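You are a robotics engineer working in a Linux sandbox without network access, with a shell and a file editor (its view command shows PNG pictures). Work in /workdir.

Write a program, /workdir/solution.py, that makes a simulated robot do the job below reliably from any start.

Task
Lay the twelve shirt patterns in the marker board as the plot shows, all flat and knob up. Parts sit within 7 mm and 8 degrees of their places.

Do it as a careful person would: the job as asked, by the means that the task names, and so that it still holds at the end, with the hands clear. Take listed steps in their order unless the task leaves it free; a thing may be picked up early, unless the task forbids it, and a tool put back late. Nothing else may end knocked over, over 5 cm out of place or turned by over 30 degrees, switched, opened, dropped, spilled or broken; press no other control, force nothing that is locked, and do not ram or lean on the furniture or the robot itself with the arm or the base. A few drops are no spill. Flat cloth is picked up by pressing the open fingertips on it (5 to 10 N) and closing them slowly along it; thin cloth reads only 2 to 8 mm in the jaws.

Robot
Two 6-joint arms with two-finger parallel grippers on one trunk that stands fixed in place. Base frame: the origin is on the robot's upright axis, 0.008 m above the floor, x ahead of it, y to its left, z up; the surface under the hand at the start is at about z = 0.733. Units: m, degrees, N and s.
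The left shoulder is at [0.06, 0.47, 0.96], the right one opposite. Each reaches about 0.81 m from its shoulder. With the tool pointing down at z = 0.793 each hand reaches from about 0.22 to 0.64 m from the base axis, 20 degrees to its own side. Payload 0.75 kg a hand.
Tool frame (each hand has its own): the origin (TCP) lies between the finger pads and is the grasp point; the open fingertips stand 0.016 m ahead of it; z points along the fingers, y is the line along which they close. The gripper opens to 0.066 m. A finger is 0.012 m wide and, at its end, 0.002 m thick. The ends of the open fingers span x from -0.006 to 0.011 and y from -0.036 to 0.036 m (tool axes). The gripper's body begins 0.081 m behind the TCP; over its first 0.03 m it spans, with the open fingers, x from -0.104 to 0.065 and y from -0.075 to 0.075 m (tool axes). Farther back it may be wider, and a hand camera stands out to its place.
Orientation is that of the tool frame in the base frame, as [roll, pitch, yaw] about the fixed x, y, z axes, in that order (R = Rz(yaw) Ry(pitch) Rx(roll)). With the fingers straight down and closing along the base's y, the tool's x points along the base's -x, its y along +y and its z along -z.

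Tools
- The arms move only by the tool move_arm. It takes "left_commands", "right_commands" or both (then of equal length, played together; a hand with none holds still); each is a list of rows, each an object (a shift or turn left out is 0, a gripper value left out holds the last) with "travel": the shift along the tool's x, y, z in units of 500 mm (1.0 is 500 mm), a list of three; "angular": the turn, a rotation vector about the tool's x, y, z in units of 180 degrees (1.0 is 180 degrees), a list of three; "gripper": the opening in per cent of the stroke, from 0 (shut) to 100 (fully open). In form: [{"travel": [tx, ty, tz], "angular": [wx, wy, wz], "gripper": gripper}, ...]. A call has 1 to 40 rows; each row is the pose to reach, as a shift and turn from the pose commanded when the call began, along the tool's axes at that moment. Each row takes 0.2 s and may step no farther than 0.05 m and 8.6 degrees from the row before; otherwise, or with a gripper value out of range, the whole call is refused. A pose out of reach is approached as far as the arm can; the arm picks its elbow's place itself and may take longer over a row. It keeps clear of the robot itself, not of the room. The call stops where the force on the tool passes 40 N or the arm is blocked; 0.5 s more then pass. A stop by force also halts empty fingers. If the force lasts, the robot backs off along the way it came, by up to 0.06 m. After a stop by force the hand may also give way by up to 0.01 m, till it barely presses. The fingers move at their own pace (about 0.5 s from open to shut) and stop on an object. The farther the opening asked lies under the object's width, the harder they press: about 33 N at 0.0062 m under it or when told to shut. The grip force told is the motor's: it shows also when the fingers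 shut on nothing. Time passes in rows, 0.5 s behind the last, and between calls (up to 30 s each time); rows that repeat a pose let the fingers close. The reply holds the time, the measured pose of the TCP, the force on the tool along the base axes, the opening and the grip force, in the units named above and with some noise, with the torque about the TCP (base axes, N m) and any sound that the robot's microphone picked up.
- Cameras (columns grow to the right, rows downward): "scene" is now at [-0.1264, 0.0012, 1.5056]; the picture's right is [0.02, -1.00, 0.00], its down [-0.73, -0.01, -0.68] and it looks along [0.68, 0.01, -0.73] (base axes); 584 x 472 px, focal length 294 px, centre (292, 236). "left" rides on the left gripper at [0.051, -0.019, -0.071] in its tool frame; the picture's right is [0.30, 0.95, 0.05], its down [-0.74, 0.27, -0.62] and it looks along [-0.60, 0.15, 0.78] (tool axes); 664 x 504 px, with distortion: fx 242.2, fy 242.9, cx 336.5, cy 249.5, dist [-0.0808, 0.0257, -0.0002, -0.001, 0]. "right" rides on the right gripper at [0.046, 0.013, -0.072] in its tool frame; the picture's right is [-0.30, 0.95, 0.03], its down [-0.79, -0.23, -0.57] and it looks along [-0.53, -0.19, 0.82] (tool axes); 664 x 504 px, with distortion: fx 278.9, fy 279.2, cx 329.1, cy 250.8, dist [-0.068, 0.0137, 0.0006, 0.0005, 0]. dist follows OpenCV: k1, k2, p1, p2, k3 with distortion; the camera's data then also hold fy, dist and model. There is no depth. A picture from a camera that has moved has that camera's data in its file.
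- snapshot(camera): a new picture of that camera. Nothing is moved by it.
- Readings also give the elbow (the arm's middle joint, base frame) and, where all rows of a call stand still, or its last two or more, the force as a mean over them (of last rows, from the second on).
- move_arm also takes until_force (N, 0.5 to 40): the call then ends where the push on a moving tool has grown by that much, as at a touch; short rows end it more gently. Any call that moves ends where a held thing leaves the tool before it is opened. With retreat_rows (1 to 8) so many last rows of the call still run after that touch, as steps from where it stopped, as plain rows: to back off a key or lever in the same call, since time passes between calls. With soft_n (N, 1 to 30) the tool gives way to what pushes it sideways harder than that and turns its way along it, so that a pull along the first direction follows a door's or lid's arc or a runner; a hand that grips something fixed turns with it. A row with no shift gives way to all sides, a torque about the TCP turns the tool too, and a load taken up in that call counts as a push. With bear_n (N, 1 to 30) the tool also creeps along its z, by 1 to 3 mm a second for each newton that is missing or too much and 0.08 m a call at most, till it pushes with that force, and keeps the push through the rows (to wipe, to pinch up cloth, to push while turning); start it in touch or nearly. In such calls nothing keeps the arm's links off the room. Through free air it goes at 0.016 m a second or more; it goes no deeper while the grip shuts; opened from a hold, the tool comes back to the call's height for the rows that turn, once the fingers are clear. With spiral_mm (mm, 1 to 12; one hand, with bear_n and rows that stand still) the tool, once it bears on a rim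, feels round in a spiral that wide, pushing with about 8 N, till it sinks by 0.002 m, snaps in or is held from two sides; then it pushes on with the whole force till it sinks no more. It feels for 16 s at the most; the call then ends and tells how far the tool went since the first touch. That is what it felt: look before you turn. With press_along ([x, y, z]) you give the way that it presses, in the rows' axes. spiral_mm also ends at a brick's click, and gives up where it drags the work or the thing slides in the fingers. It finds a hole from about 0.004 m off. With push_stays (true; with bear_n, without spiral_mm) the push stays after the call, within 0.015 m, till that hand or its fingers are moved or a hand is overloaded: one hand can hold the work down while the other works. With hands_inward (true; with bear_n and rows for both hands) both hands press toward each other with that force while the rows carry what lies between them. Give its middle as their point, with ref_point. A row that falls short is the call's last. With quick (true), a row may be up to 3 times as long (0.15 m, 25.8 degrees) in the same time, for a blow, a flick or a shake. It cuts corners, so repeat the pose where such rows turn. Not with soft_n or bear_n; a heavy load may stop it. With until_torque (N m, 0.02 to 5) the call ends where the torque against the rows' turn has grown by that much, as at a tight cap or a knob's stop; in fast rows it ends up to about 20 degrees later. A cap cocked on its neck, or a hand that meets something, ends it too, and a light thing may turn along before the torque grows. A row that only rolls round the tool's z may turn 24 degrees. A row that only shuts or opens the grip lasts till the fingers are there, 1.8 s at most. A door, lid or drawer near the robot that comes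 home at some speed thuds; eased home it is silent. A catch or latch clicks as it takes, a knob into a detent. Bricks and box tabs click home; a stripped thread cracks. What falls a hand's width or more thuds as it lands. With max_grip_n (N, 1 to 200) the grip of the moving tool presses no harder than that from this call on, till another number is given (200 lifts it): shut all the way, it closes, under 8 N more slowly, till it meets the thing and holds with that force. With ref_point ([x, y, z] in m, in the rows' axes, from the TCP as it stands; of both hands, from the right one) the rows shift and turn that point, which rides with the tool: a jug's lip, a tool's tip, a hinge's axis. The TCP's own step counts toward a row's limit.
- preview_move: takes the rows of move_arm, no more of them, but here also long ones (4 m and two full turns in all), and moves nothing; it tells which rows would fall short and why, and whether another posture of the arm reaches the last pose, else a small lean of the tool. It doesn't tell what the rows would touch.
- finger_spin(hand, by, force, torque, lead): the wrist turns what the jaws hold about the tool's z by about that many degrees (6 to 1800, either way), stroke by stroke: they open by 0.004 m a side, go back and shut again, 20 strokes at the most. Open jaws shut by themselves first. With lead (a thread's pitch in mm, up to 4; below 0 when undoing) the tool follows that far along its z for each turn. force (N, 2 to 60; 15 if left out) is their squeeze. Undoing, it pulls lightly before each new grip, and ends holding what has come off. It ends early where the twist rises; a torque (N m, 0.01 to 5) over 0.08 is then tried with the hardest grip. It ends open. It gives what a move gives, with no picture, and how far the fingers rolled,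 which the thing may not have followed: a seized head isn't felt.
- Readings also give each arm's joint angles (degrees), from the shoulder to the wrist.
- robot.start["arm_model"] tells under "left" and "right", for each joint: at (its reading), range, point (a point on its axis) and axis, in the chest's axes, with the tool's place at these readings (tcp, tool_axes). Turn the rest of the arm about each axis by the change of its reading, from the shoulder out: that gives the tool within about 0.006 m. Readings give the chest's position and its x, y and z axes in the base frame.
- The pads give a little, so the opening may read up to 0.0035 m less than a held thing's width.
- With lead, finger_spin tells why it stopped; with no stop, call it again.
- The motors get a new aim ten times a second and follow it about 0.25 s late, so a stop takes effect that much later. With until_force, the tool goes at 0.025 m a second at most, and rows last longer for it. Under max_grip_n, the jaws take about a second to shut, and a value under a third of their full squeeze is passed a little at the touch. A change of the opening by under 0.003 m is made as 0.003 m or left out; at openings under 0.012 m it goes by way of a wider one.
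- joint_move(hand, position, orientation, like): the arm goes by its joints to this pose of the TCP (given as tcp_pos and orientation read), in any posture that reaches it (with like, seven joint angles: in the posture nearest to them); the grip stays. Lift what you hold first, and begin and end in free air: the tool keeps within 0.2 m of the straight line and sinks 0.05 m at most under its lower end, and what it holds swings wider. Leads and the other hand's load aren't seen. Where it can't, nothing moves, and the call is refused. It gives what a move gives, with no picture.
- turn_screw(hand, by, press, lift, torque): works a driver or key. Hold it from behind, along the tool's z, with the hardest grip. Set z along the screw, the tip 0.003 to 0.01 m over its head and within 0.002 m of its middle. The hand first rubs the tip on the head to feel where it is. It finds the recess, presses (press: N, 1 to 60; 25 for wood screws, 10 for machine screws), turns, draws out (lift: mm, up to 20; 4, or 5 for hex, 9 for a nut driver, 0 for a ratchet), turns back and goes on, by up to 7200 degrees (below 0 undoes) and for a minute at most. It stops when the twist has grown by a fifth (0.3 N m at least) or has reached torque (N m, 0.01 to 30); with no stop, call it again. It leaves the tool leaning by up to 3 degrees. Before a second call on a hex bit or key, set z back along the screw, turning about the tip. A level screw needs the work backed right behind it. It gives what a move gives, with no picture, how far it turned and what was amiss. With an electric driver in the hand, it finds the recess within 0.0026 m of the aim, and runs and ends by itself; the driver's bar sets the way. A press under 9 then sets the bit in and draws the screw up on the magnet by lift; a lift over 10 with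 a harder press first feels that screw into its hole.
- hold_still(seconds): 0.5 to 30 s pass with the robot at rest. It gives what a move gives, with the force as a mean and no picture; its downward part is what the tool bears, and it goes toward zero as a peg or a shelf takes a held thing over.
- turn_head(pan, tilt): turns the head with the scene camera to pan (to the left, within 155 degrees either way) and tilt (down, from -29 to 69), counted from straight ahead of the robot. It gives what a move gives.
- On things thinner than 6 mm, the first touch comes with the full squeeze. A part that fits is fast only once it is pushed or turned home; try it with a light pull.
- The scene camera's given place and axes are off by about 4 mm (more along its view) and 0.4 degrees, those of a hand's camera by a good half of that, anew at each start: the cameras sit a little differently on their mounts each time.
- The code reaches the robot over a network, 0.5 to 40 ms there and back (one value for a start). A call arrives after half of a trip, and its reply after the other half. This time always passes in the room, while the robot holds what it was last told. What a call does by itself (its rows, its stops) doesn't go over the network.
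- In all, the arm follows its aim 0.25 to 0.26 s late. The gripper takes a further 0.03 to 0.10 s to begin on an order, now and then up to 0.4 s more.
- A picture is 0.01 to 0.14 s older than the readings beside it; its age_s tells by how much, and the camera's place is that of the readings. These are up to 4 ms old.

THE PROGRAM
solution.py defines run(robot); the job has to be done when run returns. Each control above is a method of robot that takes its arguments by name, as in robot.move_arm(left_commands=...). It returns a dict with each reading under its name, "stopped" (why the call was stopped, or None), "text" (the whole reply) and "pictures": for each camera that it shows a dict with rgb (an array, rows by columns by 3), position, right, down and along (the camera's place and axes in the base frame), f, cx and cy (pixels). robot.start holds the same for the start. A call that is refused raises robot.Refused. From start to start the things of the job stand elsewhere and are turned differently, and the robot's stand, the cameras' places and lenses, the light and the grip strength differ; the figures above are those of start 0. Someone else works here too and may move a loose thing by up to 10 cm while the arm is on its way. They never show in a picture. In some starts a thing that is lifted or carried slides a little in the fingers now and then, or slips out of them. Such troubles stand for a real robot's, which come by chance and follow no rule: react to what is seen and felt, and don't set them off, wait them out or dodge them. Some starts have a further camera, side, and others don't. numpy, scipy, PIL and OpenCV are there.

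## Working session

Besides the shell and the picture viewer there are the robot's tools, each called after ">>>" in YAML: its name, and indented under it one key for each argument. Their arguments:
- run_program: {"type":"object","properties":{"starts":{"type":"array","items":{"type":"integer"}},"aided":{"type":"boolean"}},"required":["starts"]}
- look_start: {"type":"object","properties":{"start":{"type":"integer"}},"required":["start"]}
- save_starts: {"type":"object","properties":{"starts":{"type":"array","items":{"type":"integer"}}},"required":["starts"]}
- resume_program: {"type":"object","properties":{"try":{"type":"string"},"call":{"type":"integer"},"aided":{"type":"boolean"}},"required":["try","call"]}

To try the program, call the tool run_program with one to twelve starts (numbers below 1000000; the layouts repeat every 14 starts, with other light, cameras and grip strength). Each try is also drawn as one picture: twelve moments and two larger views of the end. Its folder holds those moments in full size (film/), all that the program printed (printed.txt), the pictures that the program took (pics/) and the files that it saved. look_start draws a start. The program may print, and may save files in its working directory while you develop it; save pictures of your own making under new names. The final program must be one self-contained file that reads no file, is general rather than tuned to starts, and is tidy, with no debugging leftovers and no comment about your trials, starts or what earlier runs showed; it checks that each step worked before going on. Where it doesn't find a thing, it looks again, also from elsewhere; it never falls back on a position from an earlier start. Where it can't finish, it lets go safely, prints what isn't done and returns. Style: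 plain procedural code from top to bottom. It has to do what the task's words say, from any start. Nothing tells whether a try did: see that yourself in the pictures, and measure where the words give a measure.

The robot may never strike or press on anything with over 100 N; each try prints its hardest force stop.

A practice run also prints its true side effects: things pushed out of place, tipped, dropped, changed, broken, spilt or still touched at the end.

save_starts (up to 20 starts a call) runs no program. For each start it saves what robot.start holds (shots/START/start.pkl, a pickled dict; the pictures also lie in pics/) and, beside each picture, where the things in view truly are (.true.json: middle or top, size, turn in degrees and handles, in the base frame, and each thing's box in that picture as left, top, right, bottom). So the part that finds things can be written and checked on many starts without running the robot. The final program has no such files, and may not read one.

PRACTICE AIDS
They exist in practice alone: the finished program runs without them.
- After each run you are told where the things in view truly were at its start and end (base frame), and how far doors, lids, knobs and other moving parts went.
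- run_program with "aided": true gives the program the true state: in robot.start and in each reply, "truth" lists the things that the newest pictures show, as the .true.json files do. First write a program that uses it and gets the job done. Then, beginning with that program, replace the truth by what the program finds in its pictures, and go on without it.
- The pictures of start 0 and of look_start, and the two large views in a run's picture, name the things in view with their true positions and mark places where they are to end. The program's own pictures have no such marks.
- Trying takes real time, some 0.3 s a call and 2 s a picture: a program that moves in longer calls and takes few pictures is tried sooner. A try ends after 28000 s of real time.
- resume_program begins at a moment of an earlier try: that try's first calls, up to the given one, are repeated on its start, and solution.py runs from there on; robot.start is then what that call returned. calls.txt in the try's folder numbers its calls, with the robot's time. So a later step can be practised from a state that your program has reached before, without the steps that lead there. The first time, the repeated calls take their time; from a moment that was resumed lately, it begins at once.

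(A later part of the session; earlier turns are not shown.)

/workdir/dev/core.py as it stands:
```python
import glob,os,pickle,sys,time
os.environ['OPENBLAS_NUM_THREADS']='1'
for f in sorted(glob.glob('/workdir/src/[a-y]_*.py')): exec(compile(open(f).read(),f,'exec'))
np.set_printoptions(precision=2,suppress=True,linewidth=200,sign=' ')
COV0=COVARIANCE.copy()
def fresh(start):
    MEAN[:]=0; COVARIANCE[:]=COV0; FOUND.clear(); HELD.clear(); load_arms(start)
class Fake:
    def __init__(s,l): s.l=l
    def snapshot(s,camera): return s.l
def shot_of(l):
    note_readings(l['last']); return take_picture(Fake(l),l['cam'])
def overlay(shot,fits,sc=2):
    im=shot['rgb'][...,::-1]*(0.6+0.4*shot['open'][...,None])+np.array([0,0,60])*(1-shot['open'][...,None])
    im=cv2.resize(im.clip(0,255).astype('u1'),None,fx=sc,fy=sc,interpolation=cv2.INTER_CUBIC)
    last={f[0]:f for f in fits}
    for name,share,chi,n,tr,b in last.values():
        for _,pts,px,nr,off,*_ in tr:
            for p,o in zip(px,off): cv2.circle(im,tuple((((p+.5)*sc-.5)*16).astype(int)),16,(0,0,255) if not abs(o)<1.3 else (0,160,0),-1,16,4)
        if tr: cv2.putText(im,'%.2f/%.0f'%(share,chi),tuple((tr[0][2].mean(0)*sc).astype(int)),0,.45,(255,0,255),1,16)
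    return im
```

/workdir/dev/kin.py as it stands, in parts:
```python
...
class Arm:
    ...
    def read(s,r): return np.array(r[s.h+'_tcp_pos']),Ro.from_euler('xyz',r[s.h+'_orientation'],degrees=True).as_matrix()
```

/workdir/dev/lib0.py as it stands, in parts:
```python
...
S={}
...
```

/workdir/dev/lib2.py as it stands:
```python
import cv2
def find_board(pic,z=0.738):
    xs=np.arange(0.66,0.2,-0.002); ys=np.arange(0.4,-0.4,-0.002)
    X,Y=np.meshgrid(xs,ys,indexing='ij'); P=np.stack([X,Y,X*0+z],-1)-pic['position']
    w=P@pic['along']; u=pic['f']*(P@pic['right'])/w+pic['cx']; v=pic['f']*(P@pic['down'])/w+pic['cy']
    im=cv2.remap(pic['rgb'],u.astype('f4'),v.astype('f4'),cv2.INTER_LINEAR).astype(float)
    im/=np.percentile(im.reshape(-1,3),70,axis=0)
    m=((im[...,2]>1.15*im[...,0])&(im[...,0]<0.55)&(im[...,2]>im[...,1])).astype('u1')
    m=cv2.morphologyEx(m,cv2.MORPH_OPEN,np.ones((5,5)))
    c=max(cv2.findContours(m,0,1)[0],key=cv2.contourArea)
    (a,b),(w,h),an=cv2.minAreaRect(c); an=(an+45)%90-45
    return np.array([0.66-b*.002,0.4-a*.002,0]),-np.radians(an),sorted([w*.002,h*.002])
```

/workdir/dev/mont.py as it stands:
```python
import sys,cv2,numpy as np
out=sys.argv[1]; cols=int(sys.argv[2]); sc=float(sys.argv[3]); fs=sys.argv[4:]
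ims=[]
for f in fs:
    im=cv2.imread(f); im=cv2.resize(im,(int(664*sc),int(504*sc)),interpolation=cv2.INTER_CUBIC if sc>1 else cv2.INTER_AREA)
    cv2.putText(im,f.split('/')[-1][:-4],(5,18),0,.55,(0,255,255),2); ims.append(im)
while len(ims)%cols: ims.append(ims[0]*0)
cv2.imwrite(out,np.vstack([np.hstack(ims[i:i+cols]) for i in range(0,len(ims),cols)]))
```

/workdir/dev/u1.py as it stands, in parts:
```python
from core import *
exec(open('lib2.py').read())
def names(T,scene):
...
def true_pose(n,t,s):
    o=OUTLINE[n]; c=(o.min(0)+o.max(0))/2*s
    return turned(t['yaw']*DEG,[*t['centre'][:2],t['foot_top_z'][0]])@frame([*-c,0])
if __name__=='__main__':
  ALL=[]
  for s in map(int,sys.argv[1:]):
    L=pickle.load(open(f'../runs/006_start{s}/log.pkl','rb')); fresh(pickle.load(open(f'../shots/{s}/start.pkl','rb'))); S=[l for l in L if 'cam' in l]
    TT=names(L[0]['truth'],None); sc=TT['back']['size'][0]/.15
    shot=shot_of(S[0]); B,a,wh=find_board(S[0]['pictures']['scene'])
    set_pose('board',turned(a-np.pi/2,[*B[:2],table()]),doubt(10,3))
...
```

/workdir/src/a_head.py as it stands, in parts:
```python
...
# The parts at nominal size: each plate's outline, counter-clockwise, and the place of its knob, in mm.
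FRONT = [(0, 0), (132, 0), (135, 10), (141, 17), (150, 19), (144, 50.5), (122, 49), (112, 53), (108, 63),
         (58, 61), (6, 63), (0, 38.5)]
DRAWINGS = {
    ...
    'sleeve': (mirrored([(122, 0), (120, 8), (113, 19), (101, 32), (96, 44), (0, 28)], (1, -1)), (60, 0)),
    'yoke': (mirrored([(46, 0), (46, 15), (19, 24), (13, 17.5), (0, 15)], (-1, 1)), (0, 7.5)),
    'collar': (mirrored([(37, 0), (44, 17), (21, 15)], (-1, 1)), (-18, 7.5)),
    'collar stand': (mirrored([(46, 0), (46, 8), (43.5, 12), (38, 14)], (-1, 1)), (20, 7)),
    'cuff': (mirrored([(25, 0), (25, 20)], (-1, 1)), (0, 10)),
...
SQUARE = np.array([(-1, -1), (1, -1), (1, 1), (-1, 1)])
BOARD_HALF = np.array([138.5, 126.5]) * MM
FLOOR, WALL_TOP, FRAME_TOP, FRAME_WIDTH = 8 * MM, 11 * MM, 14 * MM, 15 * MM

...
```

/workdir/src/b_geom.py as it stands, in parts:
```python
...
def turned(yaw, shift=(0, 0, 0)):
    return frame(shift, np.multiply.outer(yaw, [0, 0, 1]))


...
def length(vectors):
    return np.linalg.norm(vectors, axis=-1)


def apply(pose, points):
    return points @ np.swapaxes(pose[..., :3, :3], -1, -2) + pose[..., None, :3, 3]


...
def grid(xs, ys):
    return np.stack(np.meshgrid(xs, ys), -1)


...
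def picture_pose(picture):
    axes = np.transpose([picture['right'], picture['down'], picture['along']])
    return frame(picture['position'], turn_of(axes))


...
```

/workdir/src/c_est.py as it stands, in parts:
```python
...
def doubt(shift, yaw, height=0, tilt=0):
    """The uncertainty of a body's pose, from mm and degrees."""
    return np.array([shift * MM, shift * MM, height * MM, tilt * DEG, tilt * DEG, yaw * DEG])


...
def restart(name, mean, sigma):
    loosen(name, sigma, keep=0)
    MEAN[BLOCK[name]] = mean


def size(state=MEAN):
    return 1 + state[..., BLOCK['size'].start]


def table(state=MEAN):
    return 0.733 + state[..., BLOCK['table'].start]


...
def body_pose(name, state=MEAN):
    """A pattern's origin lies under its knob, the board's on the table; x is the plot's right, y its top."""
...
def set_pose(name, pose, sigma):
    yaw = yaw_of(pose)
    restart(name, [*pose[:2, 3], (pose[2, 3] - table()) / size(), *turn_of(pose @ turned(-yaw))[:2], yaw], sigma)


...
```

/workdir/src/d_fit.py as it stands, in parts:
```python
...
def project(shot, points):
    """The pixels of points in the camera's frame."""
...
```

View /workdir/dev/a.png

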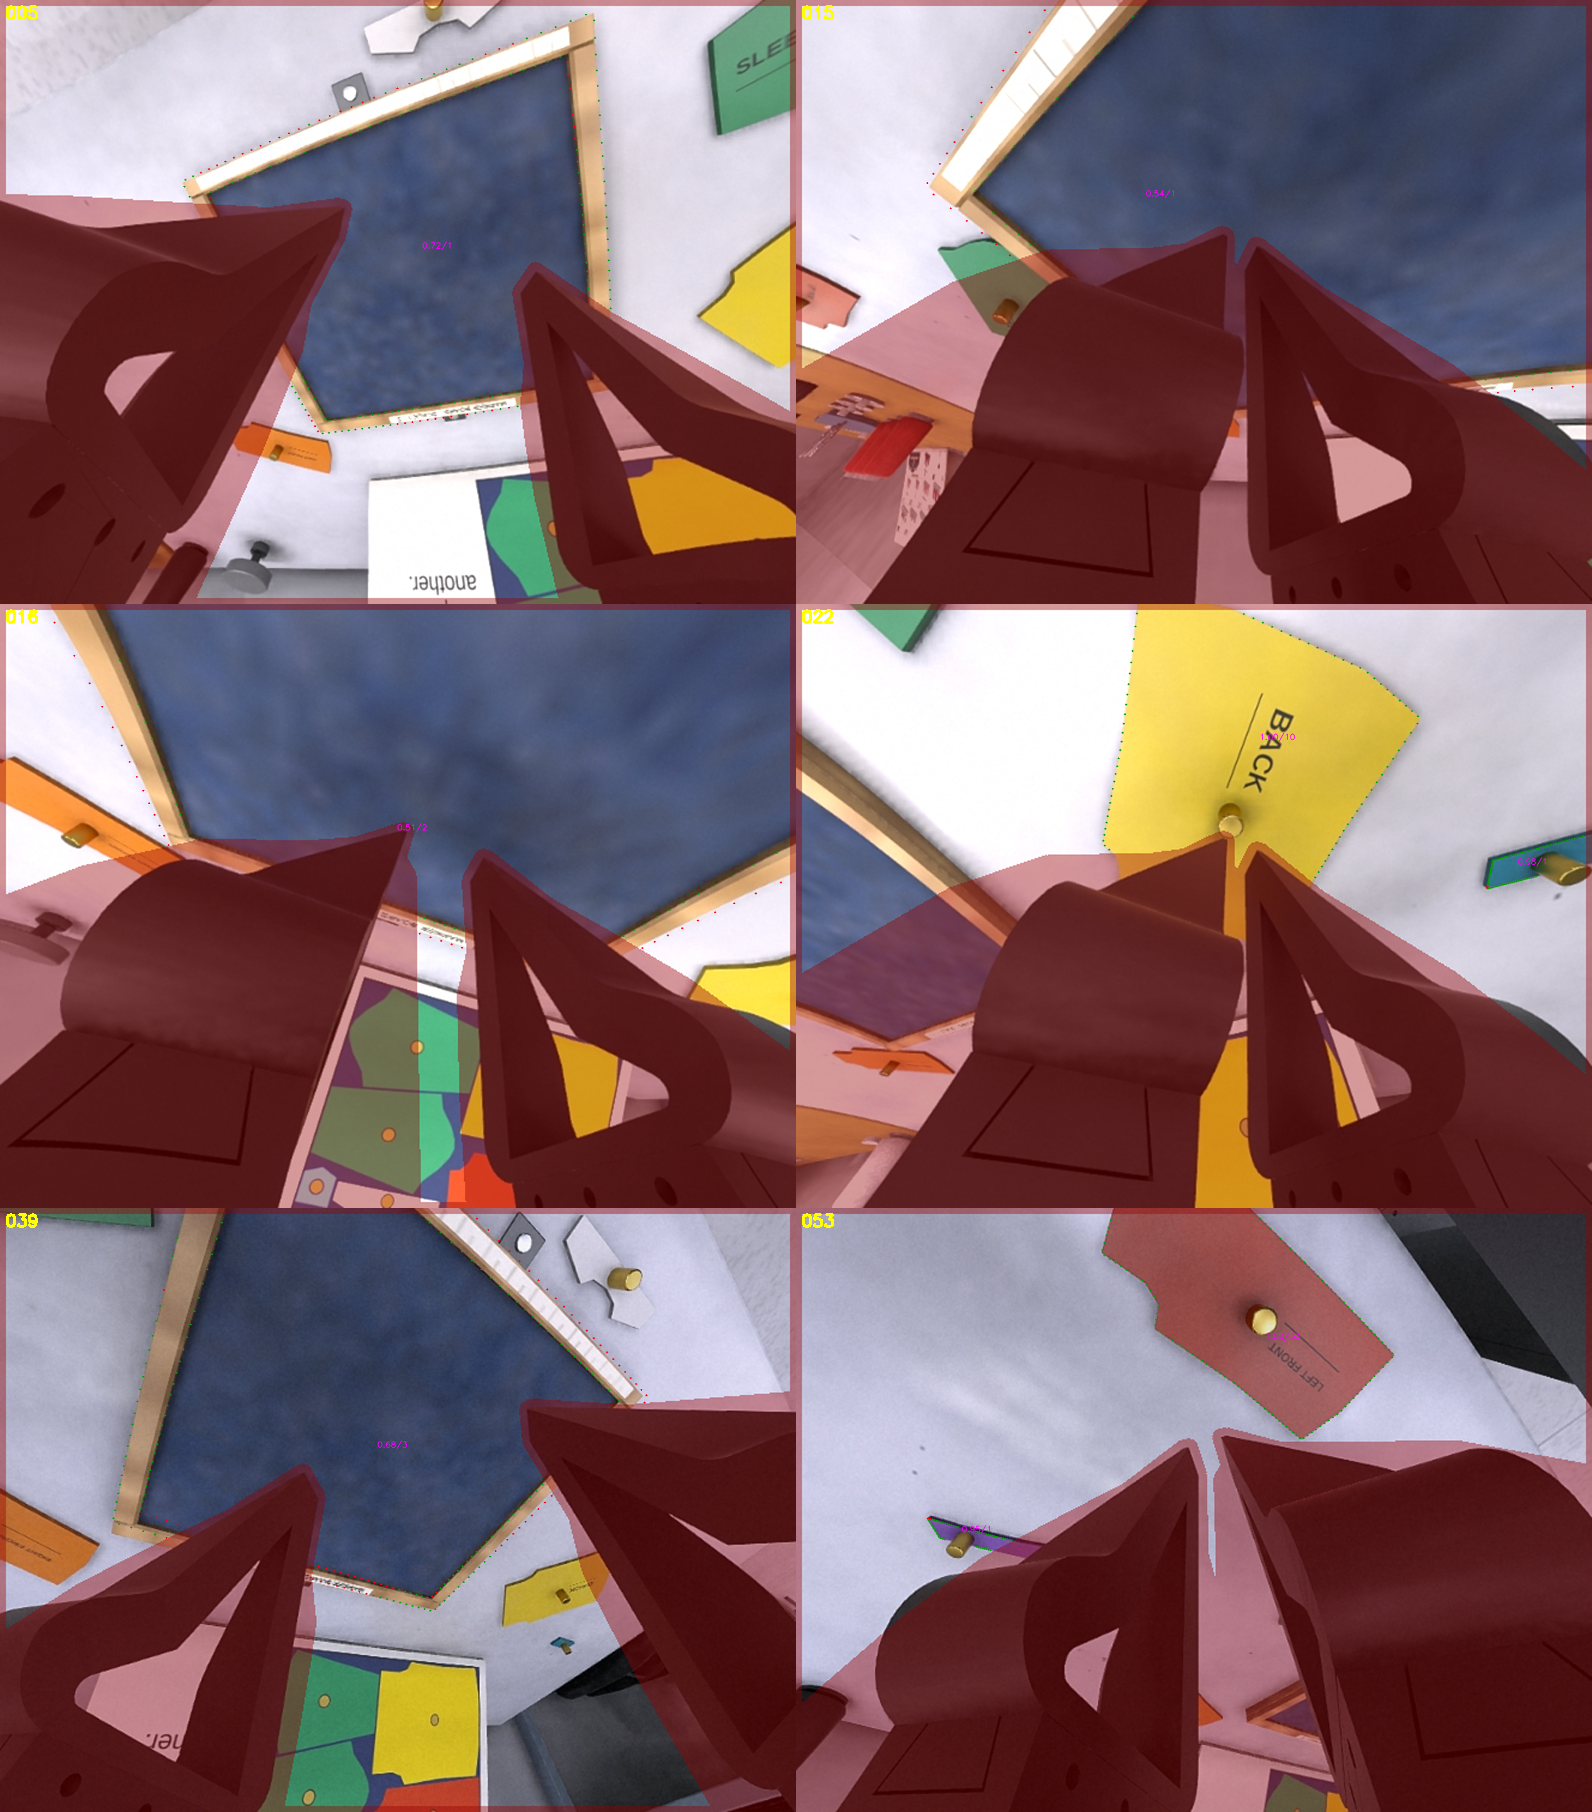

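```bash
cd /workdir/dev && cat > u2.py <<'E'
import glob,os,pickle,sys,time
os.environ['OPENBLAS_NUM_THREADS']='1'
src=open('core.py').read().replace("open(f).read()","open(f).read().replace(\"'size': [0.05],\",\"'size': [0.05],'geom':[.001,.001,.003,.003,.003],\")")
exec(src); exec(open('u1.py').read().split('if __name__')[0].replace('from core import *',''))
m0=measure; G0=np.array([138.5,126.5,11,13,12.5])*MM
def measure(shot,name,state,mask,reach):
    global BOARD_HALF,WALL_TOP,FRAME_TOP,FRAME_WIDTH
    g=G0+state[BLOCK['geom']]; BOARD_HALF=g[:2]; WALL_TOP,FRAME_TOP,FRAME_WIDTH=g[2:]
    o,J,r=m0(shot,name,state,mask,reach)
    if name=='board' and len(o):
        cols=[]
        for _,pts,px,nr,off,sw,pull,ways in TRACE:
            out=np.cross(ways,[0,0,1]); po=np.sum(pull*out,1); outer=abs(pts[0,2]-FRAME_TOP)<1e-9
            cols.append(np.c_[po*abs(out[:,0]),po*abs(out[:,1]),pull[:,2]*(not outer),pull[:,2]*outer,po*outer])
        J[:,BLOCK['geom']]=np.vstack(cols)
    return o,J,r
ALL=[]
for s in (0,2,5,11):
    L=pickle.load(open(f'../runs/006_start{s}/log.pkl','rb')); fresh(pickle.load(open(f'../shots/{s}/start.pkl','rb'))); S=[l for l in L if 'cam' in l]
    TT=names(L[0]['truth'],None); sc=sum(sum(t['size'][:2]) for t in TT.values())/sum(np.ptp(OUTLINE[n],axis=0).sum() for n in TT)
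    shot=shot_of(S[0]); B,a,wh=find_board(S[0]['pictures']['scene'])
    set_pose('board',turned(a-np.pi/2,[*B[:2],table()]),doubt(10,3)); restart('size',sc-1,[.01])
    for h in SIDES:
        for l in [l for l in S if l['cam']==h][:1]: fit(shot_of(l),h,.4)
        for l in S:
            if l['cam']==h and 'board' in l['tag']: fit(shot_of(l),'board',.4)
    for n,t in TT.items():
        p=true_pose(n,t,sc); p[2,3]=table(); set_pose(n,p,doubt(4,3)); FOUND.add(n)
    FITS.clear()
    for l in S[1:]:
        shot=shot_of(l)
        if 'board' not in l['tag']: fit(shot,'board',.4)
        for n in TT: fit(shot,n)
    ALL+=FITS
    print(s,'geom',(G0+MEAN[BLOCK['geom']])*1e3,np.sqrt(np.diag(COVARIANCE))[BLOCK['geom']]*1e3,'size %.4f %.4f table %.4f %.4f'%(size(),sc,table(),np.mean([t['foot_top_z'][0] for t in TT.values()])), 'top',np.mean([np.diff(t['foot_top_z']) for t in TT.values()])/sc)
    E=np.array([(body_pose(n)-true_pose(n,t,sc))[:2,3]*1e3 for n,t in TT.items()]); print(E.mean(0),E.std(0),[(n,round(np.median([f[1] for f in FITS if f[0]==n]),2)) for n in ['board',*TT]])
for kind in DRAWINGS:
    F=[f for f in ALL if KIND.get(f[0])==kind and f[1]>.8]; o=OUTLINE[F[0][0]]; W=np.roll(o,-1,0)-o; Ln=length(W); W/=Ln[:,None]; A=[];b=[]
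    for f in F:
        _,pts,px,nr,off,sw,pull,ways=f[4][0]; po=np.sum(pull*np.cross(ways,[0,0,1]),1)/1e3
        for p,w,of,s_,k in zip(pts,ways,off,sw,po):
            if abs(of)<2 and k>1.0 and (s_==0 or s_>3):
                d=p[:2]-o; t=np.sum(d*W,1)/Ln; j=np.argmin(abs(d[:,0]*W[:,1]-d[:,1]*W[:,0])+((t<0)|(t>1))); r=np.zeros((len(o),2)); n=np.array([w[1],-w[0]])*k
                r[j]=n*(1-t[j]); r[(j+1)%len(o)]=n*t[j]; A.append(r.ravel()); b.append(of)
    A=np.array(A); d=np.linalg.solve(A.T@A+np.eye(A.shape[1]),A.T@b).reshape(-1,2)
    print(kind,len(b),'bias',np.mean([f[5] for f in F],0),np.std([f[5] for f in F],0),' '.join('(%.1f,%.1f)'%tuple(v) for v in DRAWINGS[kind][0]+d))
E
python3 u2.py | sed 's/np.float64//g'
```

```text
0 geom [ 138.71  126.75   14.17   16.12   13.98] [ 0.13  0.12  0.17  0.17  0.04] size 0.9392 0.9411 table 0.7346 0.7322 top 0.02001262784387395
[ 0.5   2.89] [ 1.32  1.62] [('board', (0.88)), ('back', (0.98)), ('left front', (1.0)), ('right front', (1.0)), ('sleeve 1', (1.0)), ('sleeve 2', (0.98)), ('yoke', (0.98)), ('collar', (0.95)), ('collar stand', (0.94)), ('cuff 1', (0.94)), ('cuff 2', (0.97)), ('pocket 1', (0.96)), ('pocket 2', (0.94))]
2 geom [ 138.9   121.57   14.49   16.43   13.95] [ 0.14  0.12  0.21  0.21  0.04] size 0.9359 0.9340 table 0.7359 0.7360 top 0.020342586750788663
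[ 2.86 -3.61] [ 2.56  1.47] [('board', (0.94)), ('back', (0.99)), ('left front', (0.96)), ('right front', (1.0)), ('sleeve 1', (1.0)), ('sleeve 2', (0.98)), ('yoke', (0.98)), ('collar', (0.97)), ('collar stand', (0.98)), ('cuff 1', (0.83)), ('cuff 2', (0.89)), ('pocket 1', (1.0)), ('pocket 2', (0.99))]
5 geom [ 139.04  121.69   13.89   15.9    13.95] [ 0.14  0.13  0.2   0.2   0.04] size 0.9640 0.9623 table 0.7360 0.7370 top 0.01974464176362525
[-2.   -1.54] [ 1.23  0.86] [('board', (0.77)), ('back', (1.0)), ('left front', (0.96)), ('right front', (0.99)), ('sleeve 1', (0.98)), ('sleeve 2', (1.0)), ('yoke', (1.0)), ('collar', (0.97)), ('collar stand', (0.99)), ('cuff 1', (0.94)), ('cuff 2', (0.95)), ('pocket 1', (1.0)), ('pocket 2', (1.0))]
11 geom [ 139.08  126.99   14.62   16.49   14.09] [ 0.14  0.12  0.16  0.16  0.04] size 1.0003 1.0000 table 0.7302 0.7300 top 0.02000000000000002
[ 4.14 -2.95] [ 3.96  1.69] [('board', (0.9)), ('back', (1.0)), ('left front', (0.99)), ('right front', (1.0)), ('sleeve 1', (1.0)), ('sleeve 2', (1.0)), ('yoke', (1.0)), ('collar', (1.0)), ('collar stand', (0.73)), ('cuff 1', (0.97)), ('cuff 2', (0.98)), ('pocket 1', (0.96)), ('pocket 2', (0.94))]
back 902 bias [-0.21 -0.44] [ 0.17  0.43] (150.0,47.9) (126.1,47.9) (115.0,51.9) (110.0,59.9) (58.0,58.0) (6.0,60.0) (0.0,27.9) (0.0,-27.9) (6.0,-60.0) (58.0,-58.0) (109.9,-59.9) (115.0,-52.0) (126.0,-48.0) (150.0,-47.9)
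left front 1344 bias [ 0.03  0.27] [ 0.31  0.93] (0.0,-0.0) (132.0,0.0) (135.0,10.0) (141.1,17.1) (150.0,19.0) (143.9,50.0) (121.7,49.1) (112.1,52.9) (107.9,63.0) (58.0,61.0) (6.0,63.0) (-0.1,38.0)
right front 1567 bias [-0.07 -0.19] [ 0.26  0.68] (0.0,-38.3) (5.9,-63.0) (58.1,-60.9) (108.0,-63.0) (112.0,-53.0) (121.8,-49.0) (144.0,-50.1) (150.0,-19.0) (141.1,-17.1) (135.0,-10.1) (132.0,0.0) (-0.0,-0.0)
sleeve 2713 bias [ 0.12  0.45] [ 0.26  0.97] (122.0,-0.0) (120.0,8.0) (113.0,19.0) (101.0,32.0) (95.9,44.0) (0.0,28.1) (-0.0,-28.0) (96.0,-44.0) (101.1,-31.9) (112.9,-19.1) (120.1,-7.9)
yoke 1925 bias [-0.13 -0.35] [ 0.3   0.47] (46.0,0.1) (45.8,15.0) (19.0,24.0) (13.1,17.1) (-0.1,15.0) (-13.0,17.1) (-19.1,24.0) (-45.9,14.9) (-45.9,0.1)
collar 1552 bias [ 0.21  0.52] [ 0.38  1.19] (37.1,0.0) (44.2,17.0) (20.5,15.0) (-21.1,15.1) (-44.0,17.0) (-37.0,0.1)
collar stand 622 bias [-0.19 -0.14] [ 0.36  0.78] (45.9,0.2) (46.1,8.0) (43.1,11.9) (38.4,14.0) (-38.0,13.8) (-43.1,11.7) (-46.0,7.8) (-45.9,0.1)
cuff 1941 bias [ 0.24  1.11] [ 0.33  1.07] (25.0,-0.0) (25.0,20.0) (-25.0,20.2) (-24.9,0.0)
pocket 2359 bias [-0.11 -0.39] [ 0.28  0.56] (0.0,0.1) (13.4,6.1) (13.4,29.9) (-13.4,29.9) (-13.4,6.0)
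```

```bash
cd /workdir/dev && cat > u3.py <<'E'
from core import *
exec(open('lib2.py').read())
ims=[]
for s in range(14):
    st=pickle.load(open(f'../shots/{s}/start.pkl','rb')); p=st['pictures']['scene']
    if s in (0,2,5,11): p=[l for l in pickle.load(open(f'../runs/006_start{s}/log.pkl','rb')) if 'cam' in l][0]['pictures']['scene']
    B,a,wh=find_board(p)
    g=grid(B[1]+np.arange(.3,-.2,-.00125),np.arange(1.03,.68,-.00125)); X=np.concatenate([0.77+0*g[...,:1],g],-1)
    im=cv2.remap(p['rgb'],project(p,apply(np.linalg.inv(picture_pose(p)),X)).astype('f4'),None,cv2.INTER_CUBIC)[...,::-1].copy(); cv2.putText(im,str(s),(5,25),0,.8,(0,0,255),2); ims.append(im); print(s,list(st['pictures']),end='; ')
ims+=[ims[0]*0]*2
cv2.imwrite('a.png',np.vstack([np.hstack(ims[i:i+4]) for i in range(0,16,4)]))
E
python3 u3.py
```

```text
0 ['scene', 'right', 'left']; 1 ['scene', 'right', 'left']; 2 ['scene', 'right', 'left']; 3 ['scene', 'right', 'left']; 4 ['scene', 'right', 'left']; 5 ['scene', 'right', 'left']; 6 ['scene', 'right', 'left']; 7 ['scene', 'right', 'left']; 8 ['scene', 'right', 'left']; 9 ['scene', 'right', 'left']; 10 ['scene', 'right', 'left']; 11 ['scene', 'right', 'left']; 12 ['scene', 'right', 'left']; 13 ['scene', 'right', 'left']; 
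```

View /workdir/dev/a.png

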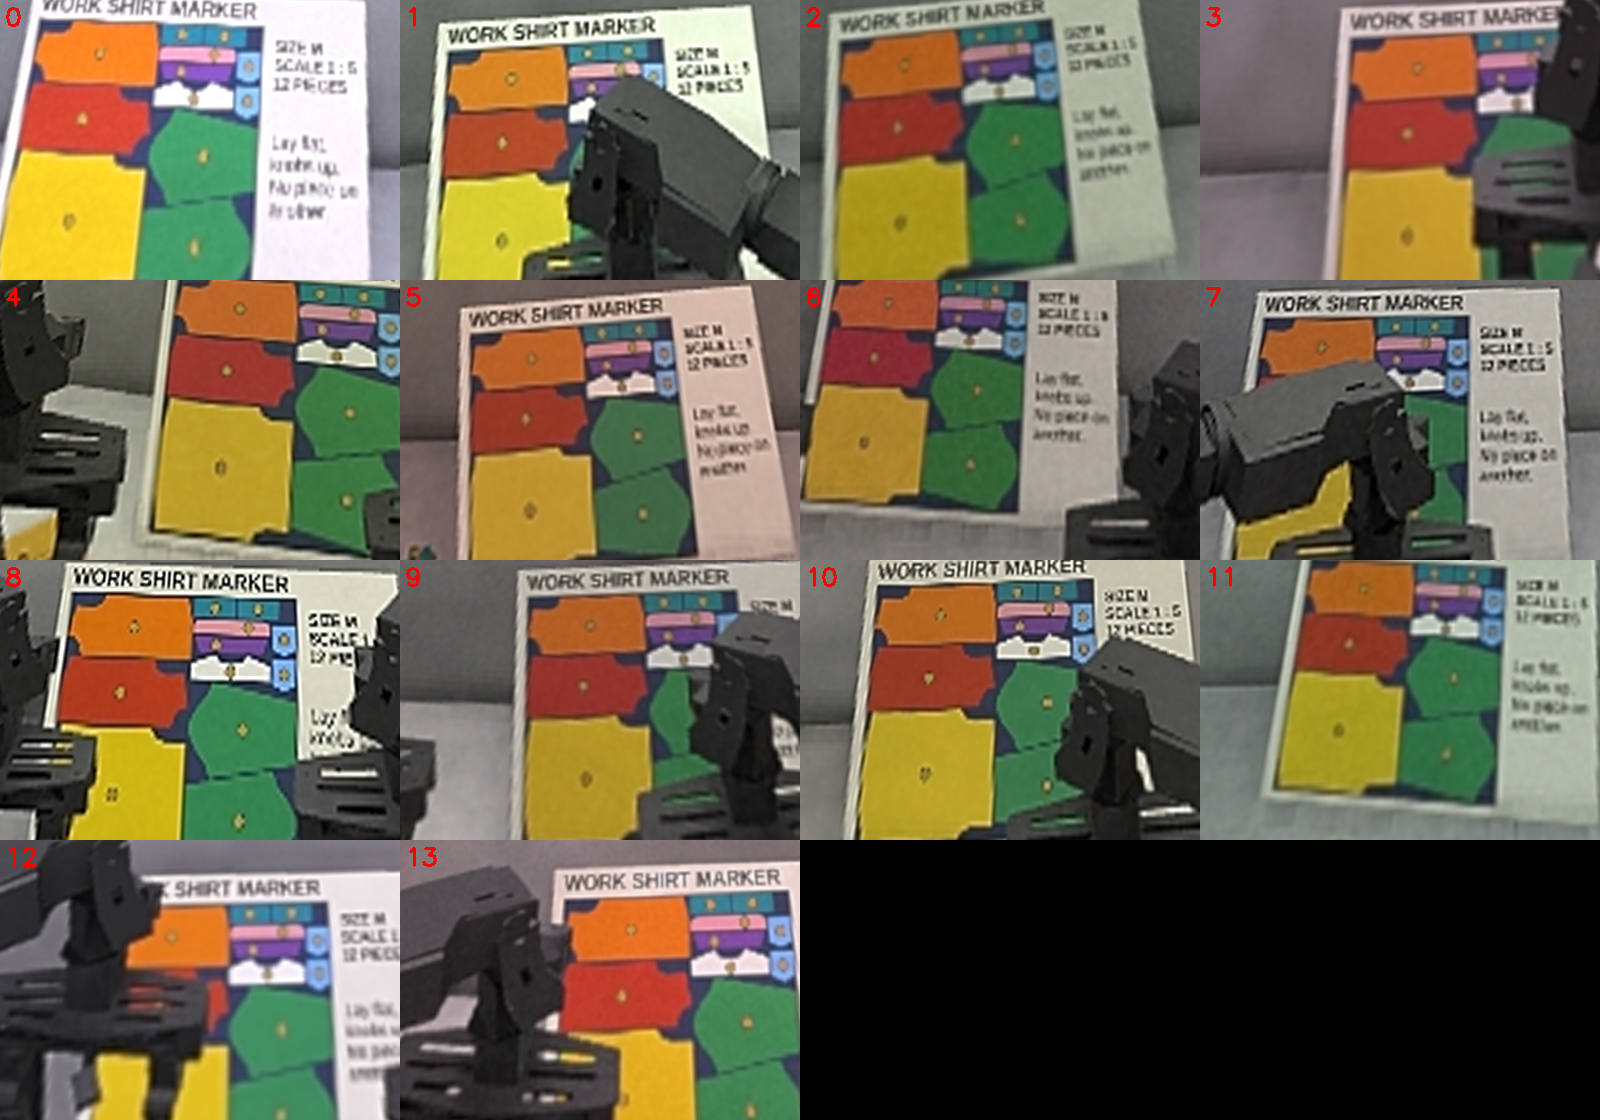

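```bash
cd /workdir/dev && sed -i 's/np.array(\[138.5, 126.5\])/np.array([139, 127])/; s/= 8 \* MM, 11 \* MM, 14 \* MM, 15 \* MM/= 10 * MM, 14.2 * MM, 16.1 * MM, 14 * MM/; s/(144, 50.5)/(144, 50)/; s/(0, 38.5)/(0, 38)/; s/(13, 17.5)/(13, 17)/; s/(21, 15)/(20, 15)/; s/(43.5, 12)/(43, 12)/' ../src/a_head.py && python3 u1.py 2 5 && python3 mont.py a.png 2 1.2 ov2/005.png ov2/006.png ov2/008.png ov5/005.png ov5/007.png ov5/015.png
```

```text
2 scene 0.9068825910931174 0.9625142915838524 0.9333333333333335 0.7233512079573026 [0.736, 0.755]
fingers 0.9384615384615385 [ 0.7   1.28  4.91  2.17  0.67 -1.72]
0.79/4 0.31/4 0.52/2 0.46/7 0.78/2 0.53/12 0.45/1 0.29/5 0.53/8 0.54/5 0.91/17 0.32/7 0.53/9 0.63/9 0.50/5 
 [ 0.41 -0.37  1.52 -1.58 -3.01  0.35] 0.9307669296131611 0.7410403921984507
fingers 0.9384615384615385 [-1.26  0.8   0.07  1.59 -1.24 -1.22]
0.87/8 0.91/8 0.93/2 0.80/2 0.90/3 0.92/1 0.95/5 0.92/1 0.88/1 0.93/1 - 0.95/3 0.93/7 0.79/1 0.82/1 0.65/0 
 [ 0.28  0.37 -0.46 -4.39  1.03 -0.57] 0.9324611911044103 0.7379833069776193
back          [  3.05 -11.46  -1.19] -1.1 7 [ 0.94  0.99  1.  ]
left front    [ 2.06 -6.23 -1.19] -1.1 5 [ 0.95  0.97  0.99]
right front   [ 0.61 -3.54 -1.19] -1.5 9 [ 0.04  0.07  0.23]
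sleeve 1      [ 4.67 -6.06 -1.19] -1.6 10 [ 0.01  0.24  0.57]
sleeve 2      [ 1.99 -9.67 -1.19] -0.8 7 [ 0.93  0.97  1.  ]
yoke          [ 3.26 -2.16 -1.19] -1.3 7 [ 0.15  0.9   0.95]
collar        [ 0.5  -9.43 -1.19] -1.2 9 [ 0.86  0.96  0.97]
collar stand  [ 0.    0.   -1.19] 0.0 5 [ 0.33  0.35  0.41]
cuff 1        [-7.37 -6.09 -1.19] 0.3 4 [ 0.22  0.26  0.35]
cuff 2        [ 5.95 -5.54 -1.19] -1.2 6 [ 0.42  0.61  0.96]
pocket 1      [ 6.73 -0.82 -1.19] -1.5 7 [ 0.11  0.31  1.  ]
pocket 2      [ 7.05 -7.58 -1.19] -1.8 4 [ 0.15  0.53  0.89]
0.9347568428311783 0.9333333333333335 0.7348109583800441 t 6.151827812194824
[ 1.28  0.45  0.7  -0.9  -2.19  0.73] [ 1.17 -0.3  -0.03 -0.01 -0.03 -0.04] [ 0.   -0.04 -0.2   0.37  0.52  0.  ]
[ 0.46  0.72 -0.58 -4.34  0.6  -0.58] [-0.53 -0.33  0.04 -0.08 -0.09 -0.12] [ 0.    0.01  0.04  0.3   0.04  0.  ]
5 scene 0.8591549295774648 0.9718436090711929 0.96 0.7267925184300831 [0.737, 0.756]
fingers 0.9076923076923077 [ 3.43  0.52  2.14  1.23  1.12  1.73]
0.64/4 0.68/2 0.62/1 0.74/14 0.66/10 0.66/5 - 1.00/8 0.49/6 0.34/9 0.39/12 0.62/12 
 [ 0.84  0.35  0.74 -3.83 -1.17  2.17] 0.9554445738027078 0.7261074117263475
fingers 0.9615384615384616 [-2.6   0.77  0.87  1.64 -1.79 -0.3 ]
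0.92/5 0.87/2 0.85/4 0.82/4 0.88/3 0.91/1 0.93/1 0.88/1 0.80/1 0.86/1 0.98/2 0.99/1 1.00/1 0.84/1 0.80/0 0.98/1 
 [ 0.43  0.87 -0.42 -1.85  1.23 -2.27] 0.954452194658793 0.7347144067908449
back          [-0.68 -2.99 -0.07] 0.1 9 [ 1.  1.  1.]
left front    [-3.42 -2.62 -0.07] -0.2 9 [ 0.82  0.9   1.  ]
right front   [-1.74 -2.47 -0.07] -0.2 6 [ 0.37  0.67  0.86]
sleeve 1      [-2.24 -1.73 -0.07] 0.2 5 [ 0.98  0.99  1.  ]
sleeve 2      [-3.31 -2.25 -0.07] 0.1 8 [ 0.86  1.    1.  ]
yoke          [-3.66 -2.18 -0.07] 0.3 8 [ 0.95  0.98  1.  ]
collar        [-3.03 -2.33 -0.07] -0.4 4 [ 0.14  0.26  0.66]
collar stand  [-3.33 -1.61 -0.07] -0.5 7 [ 0.98  0.99  1.  ]
cuff 1        [-1.35 -3.55 -0.07] 0.2 7 [ 0.54  0.63  0.79]
cuff 2        [-0.79 -4.29 -0.07] -0.3 8 [ 0.81  0.84  0.95]
pocket 1      [-1.34 -3.5  -0.07] 0.0 5 [ 0.94  0.95  0.96]
pocket 2      [-0.59 -2.87 -0.07] -0.1 6 [ 0.3   0.87  0.99]
0.9595964792558017 0.96 0.7369301912820696 t 5.63313627243042
[ 1.28  1.07  0.43 -3.38  0.01  2.07] [ 1.78 -0.1  -0.55 -0.1  -0.24  0.14] [ 0.   -0.15  0.02  0.17  0.22  0.  ]
[ 0.45  0.52  0.01 -1.87  1.78 -2.35] [-0.48 -0.19 -0.36 -0.03 -0.15 -0.09] [ 0.   -0.03 -0.01  0.21  0.03  0.  ]
```

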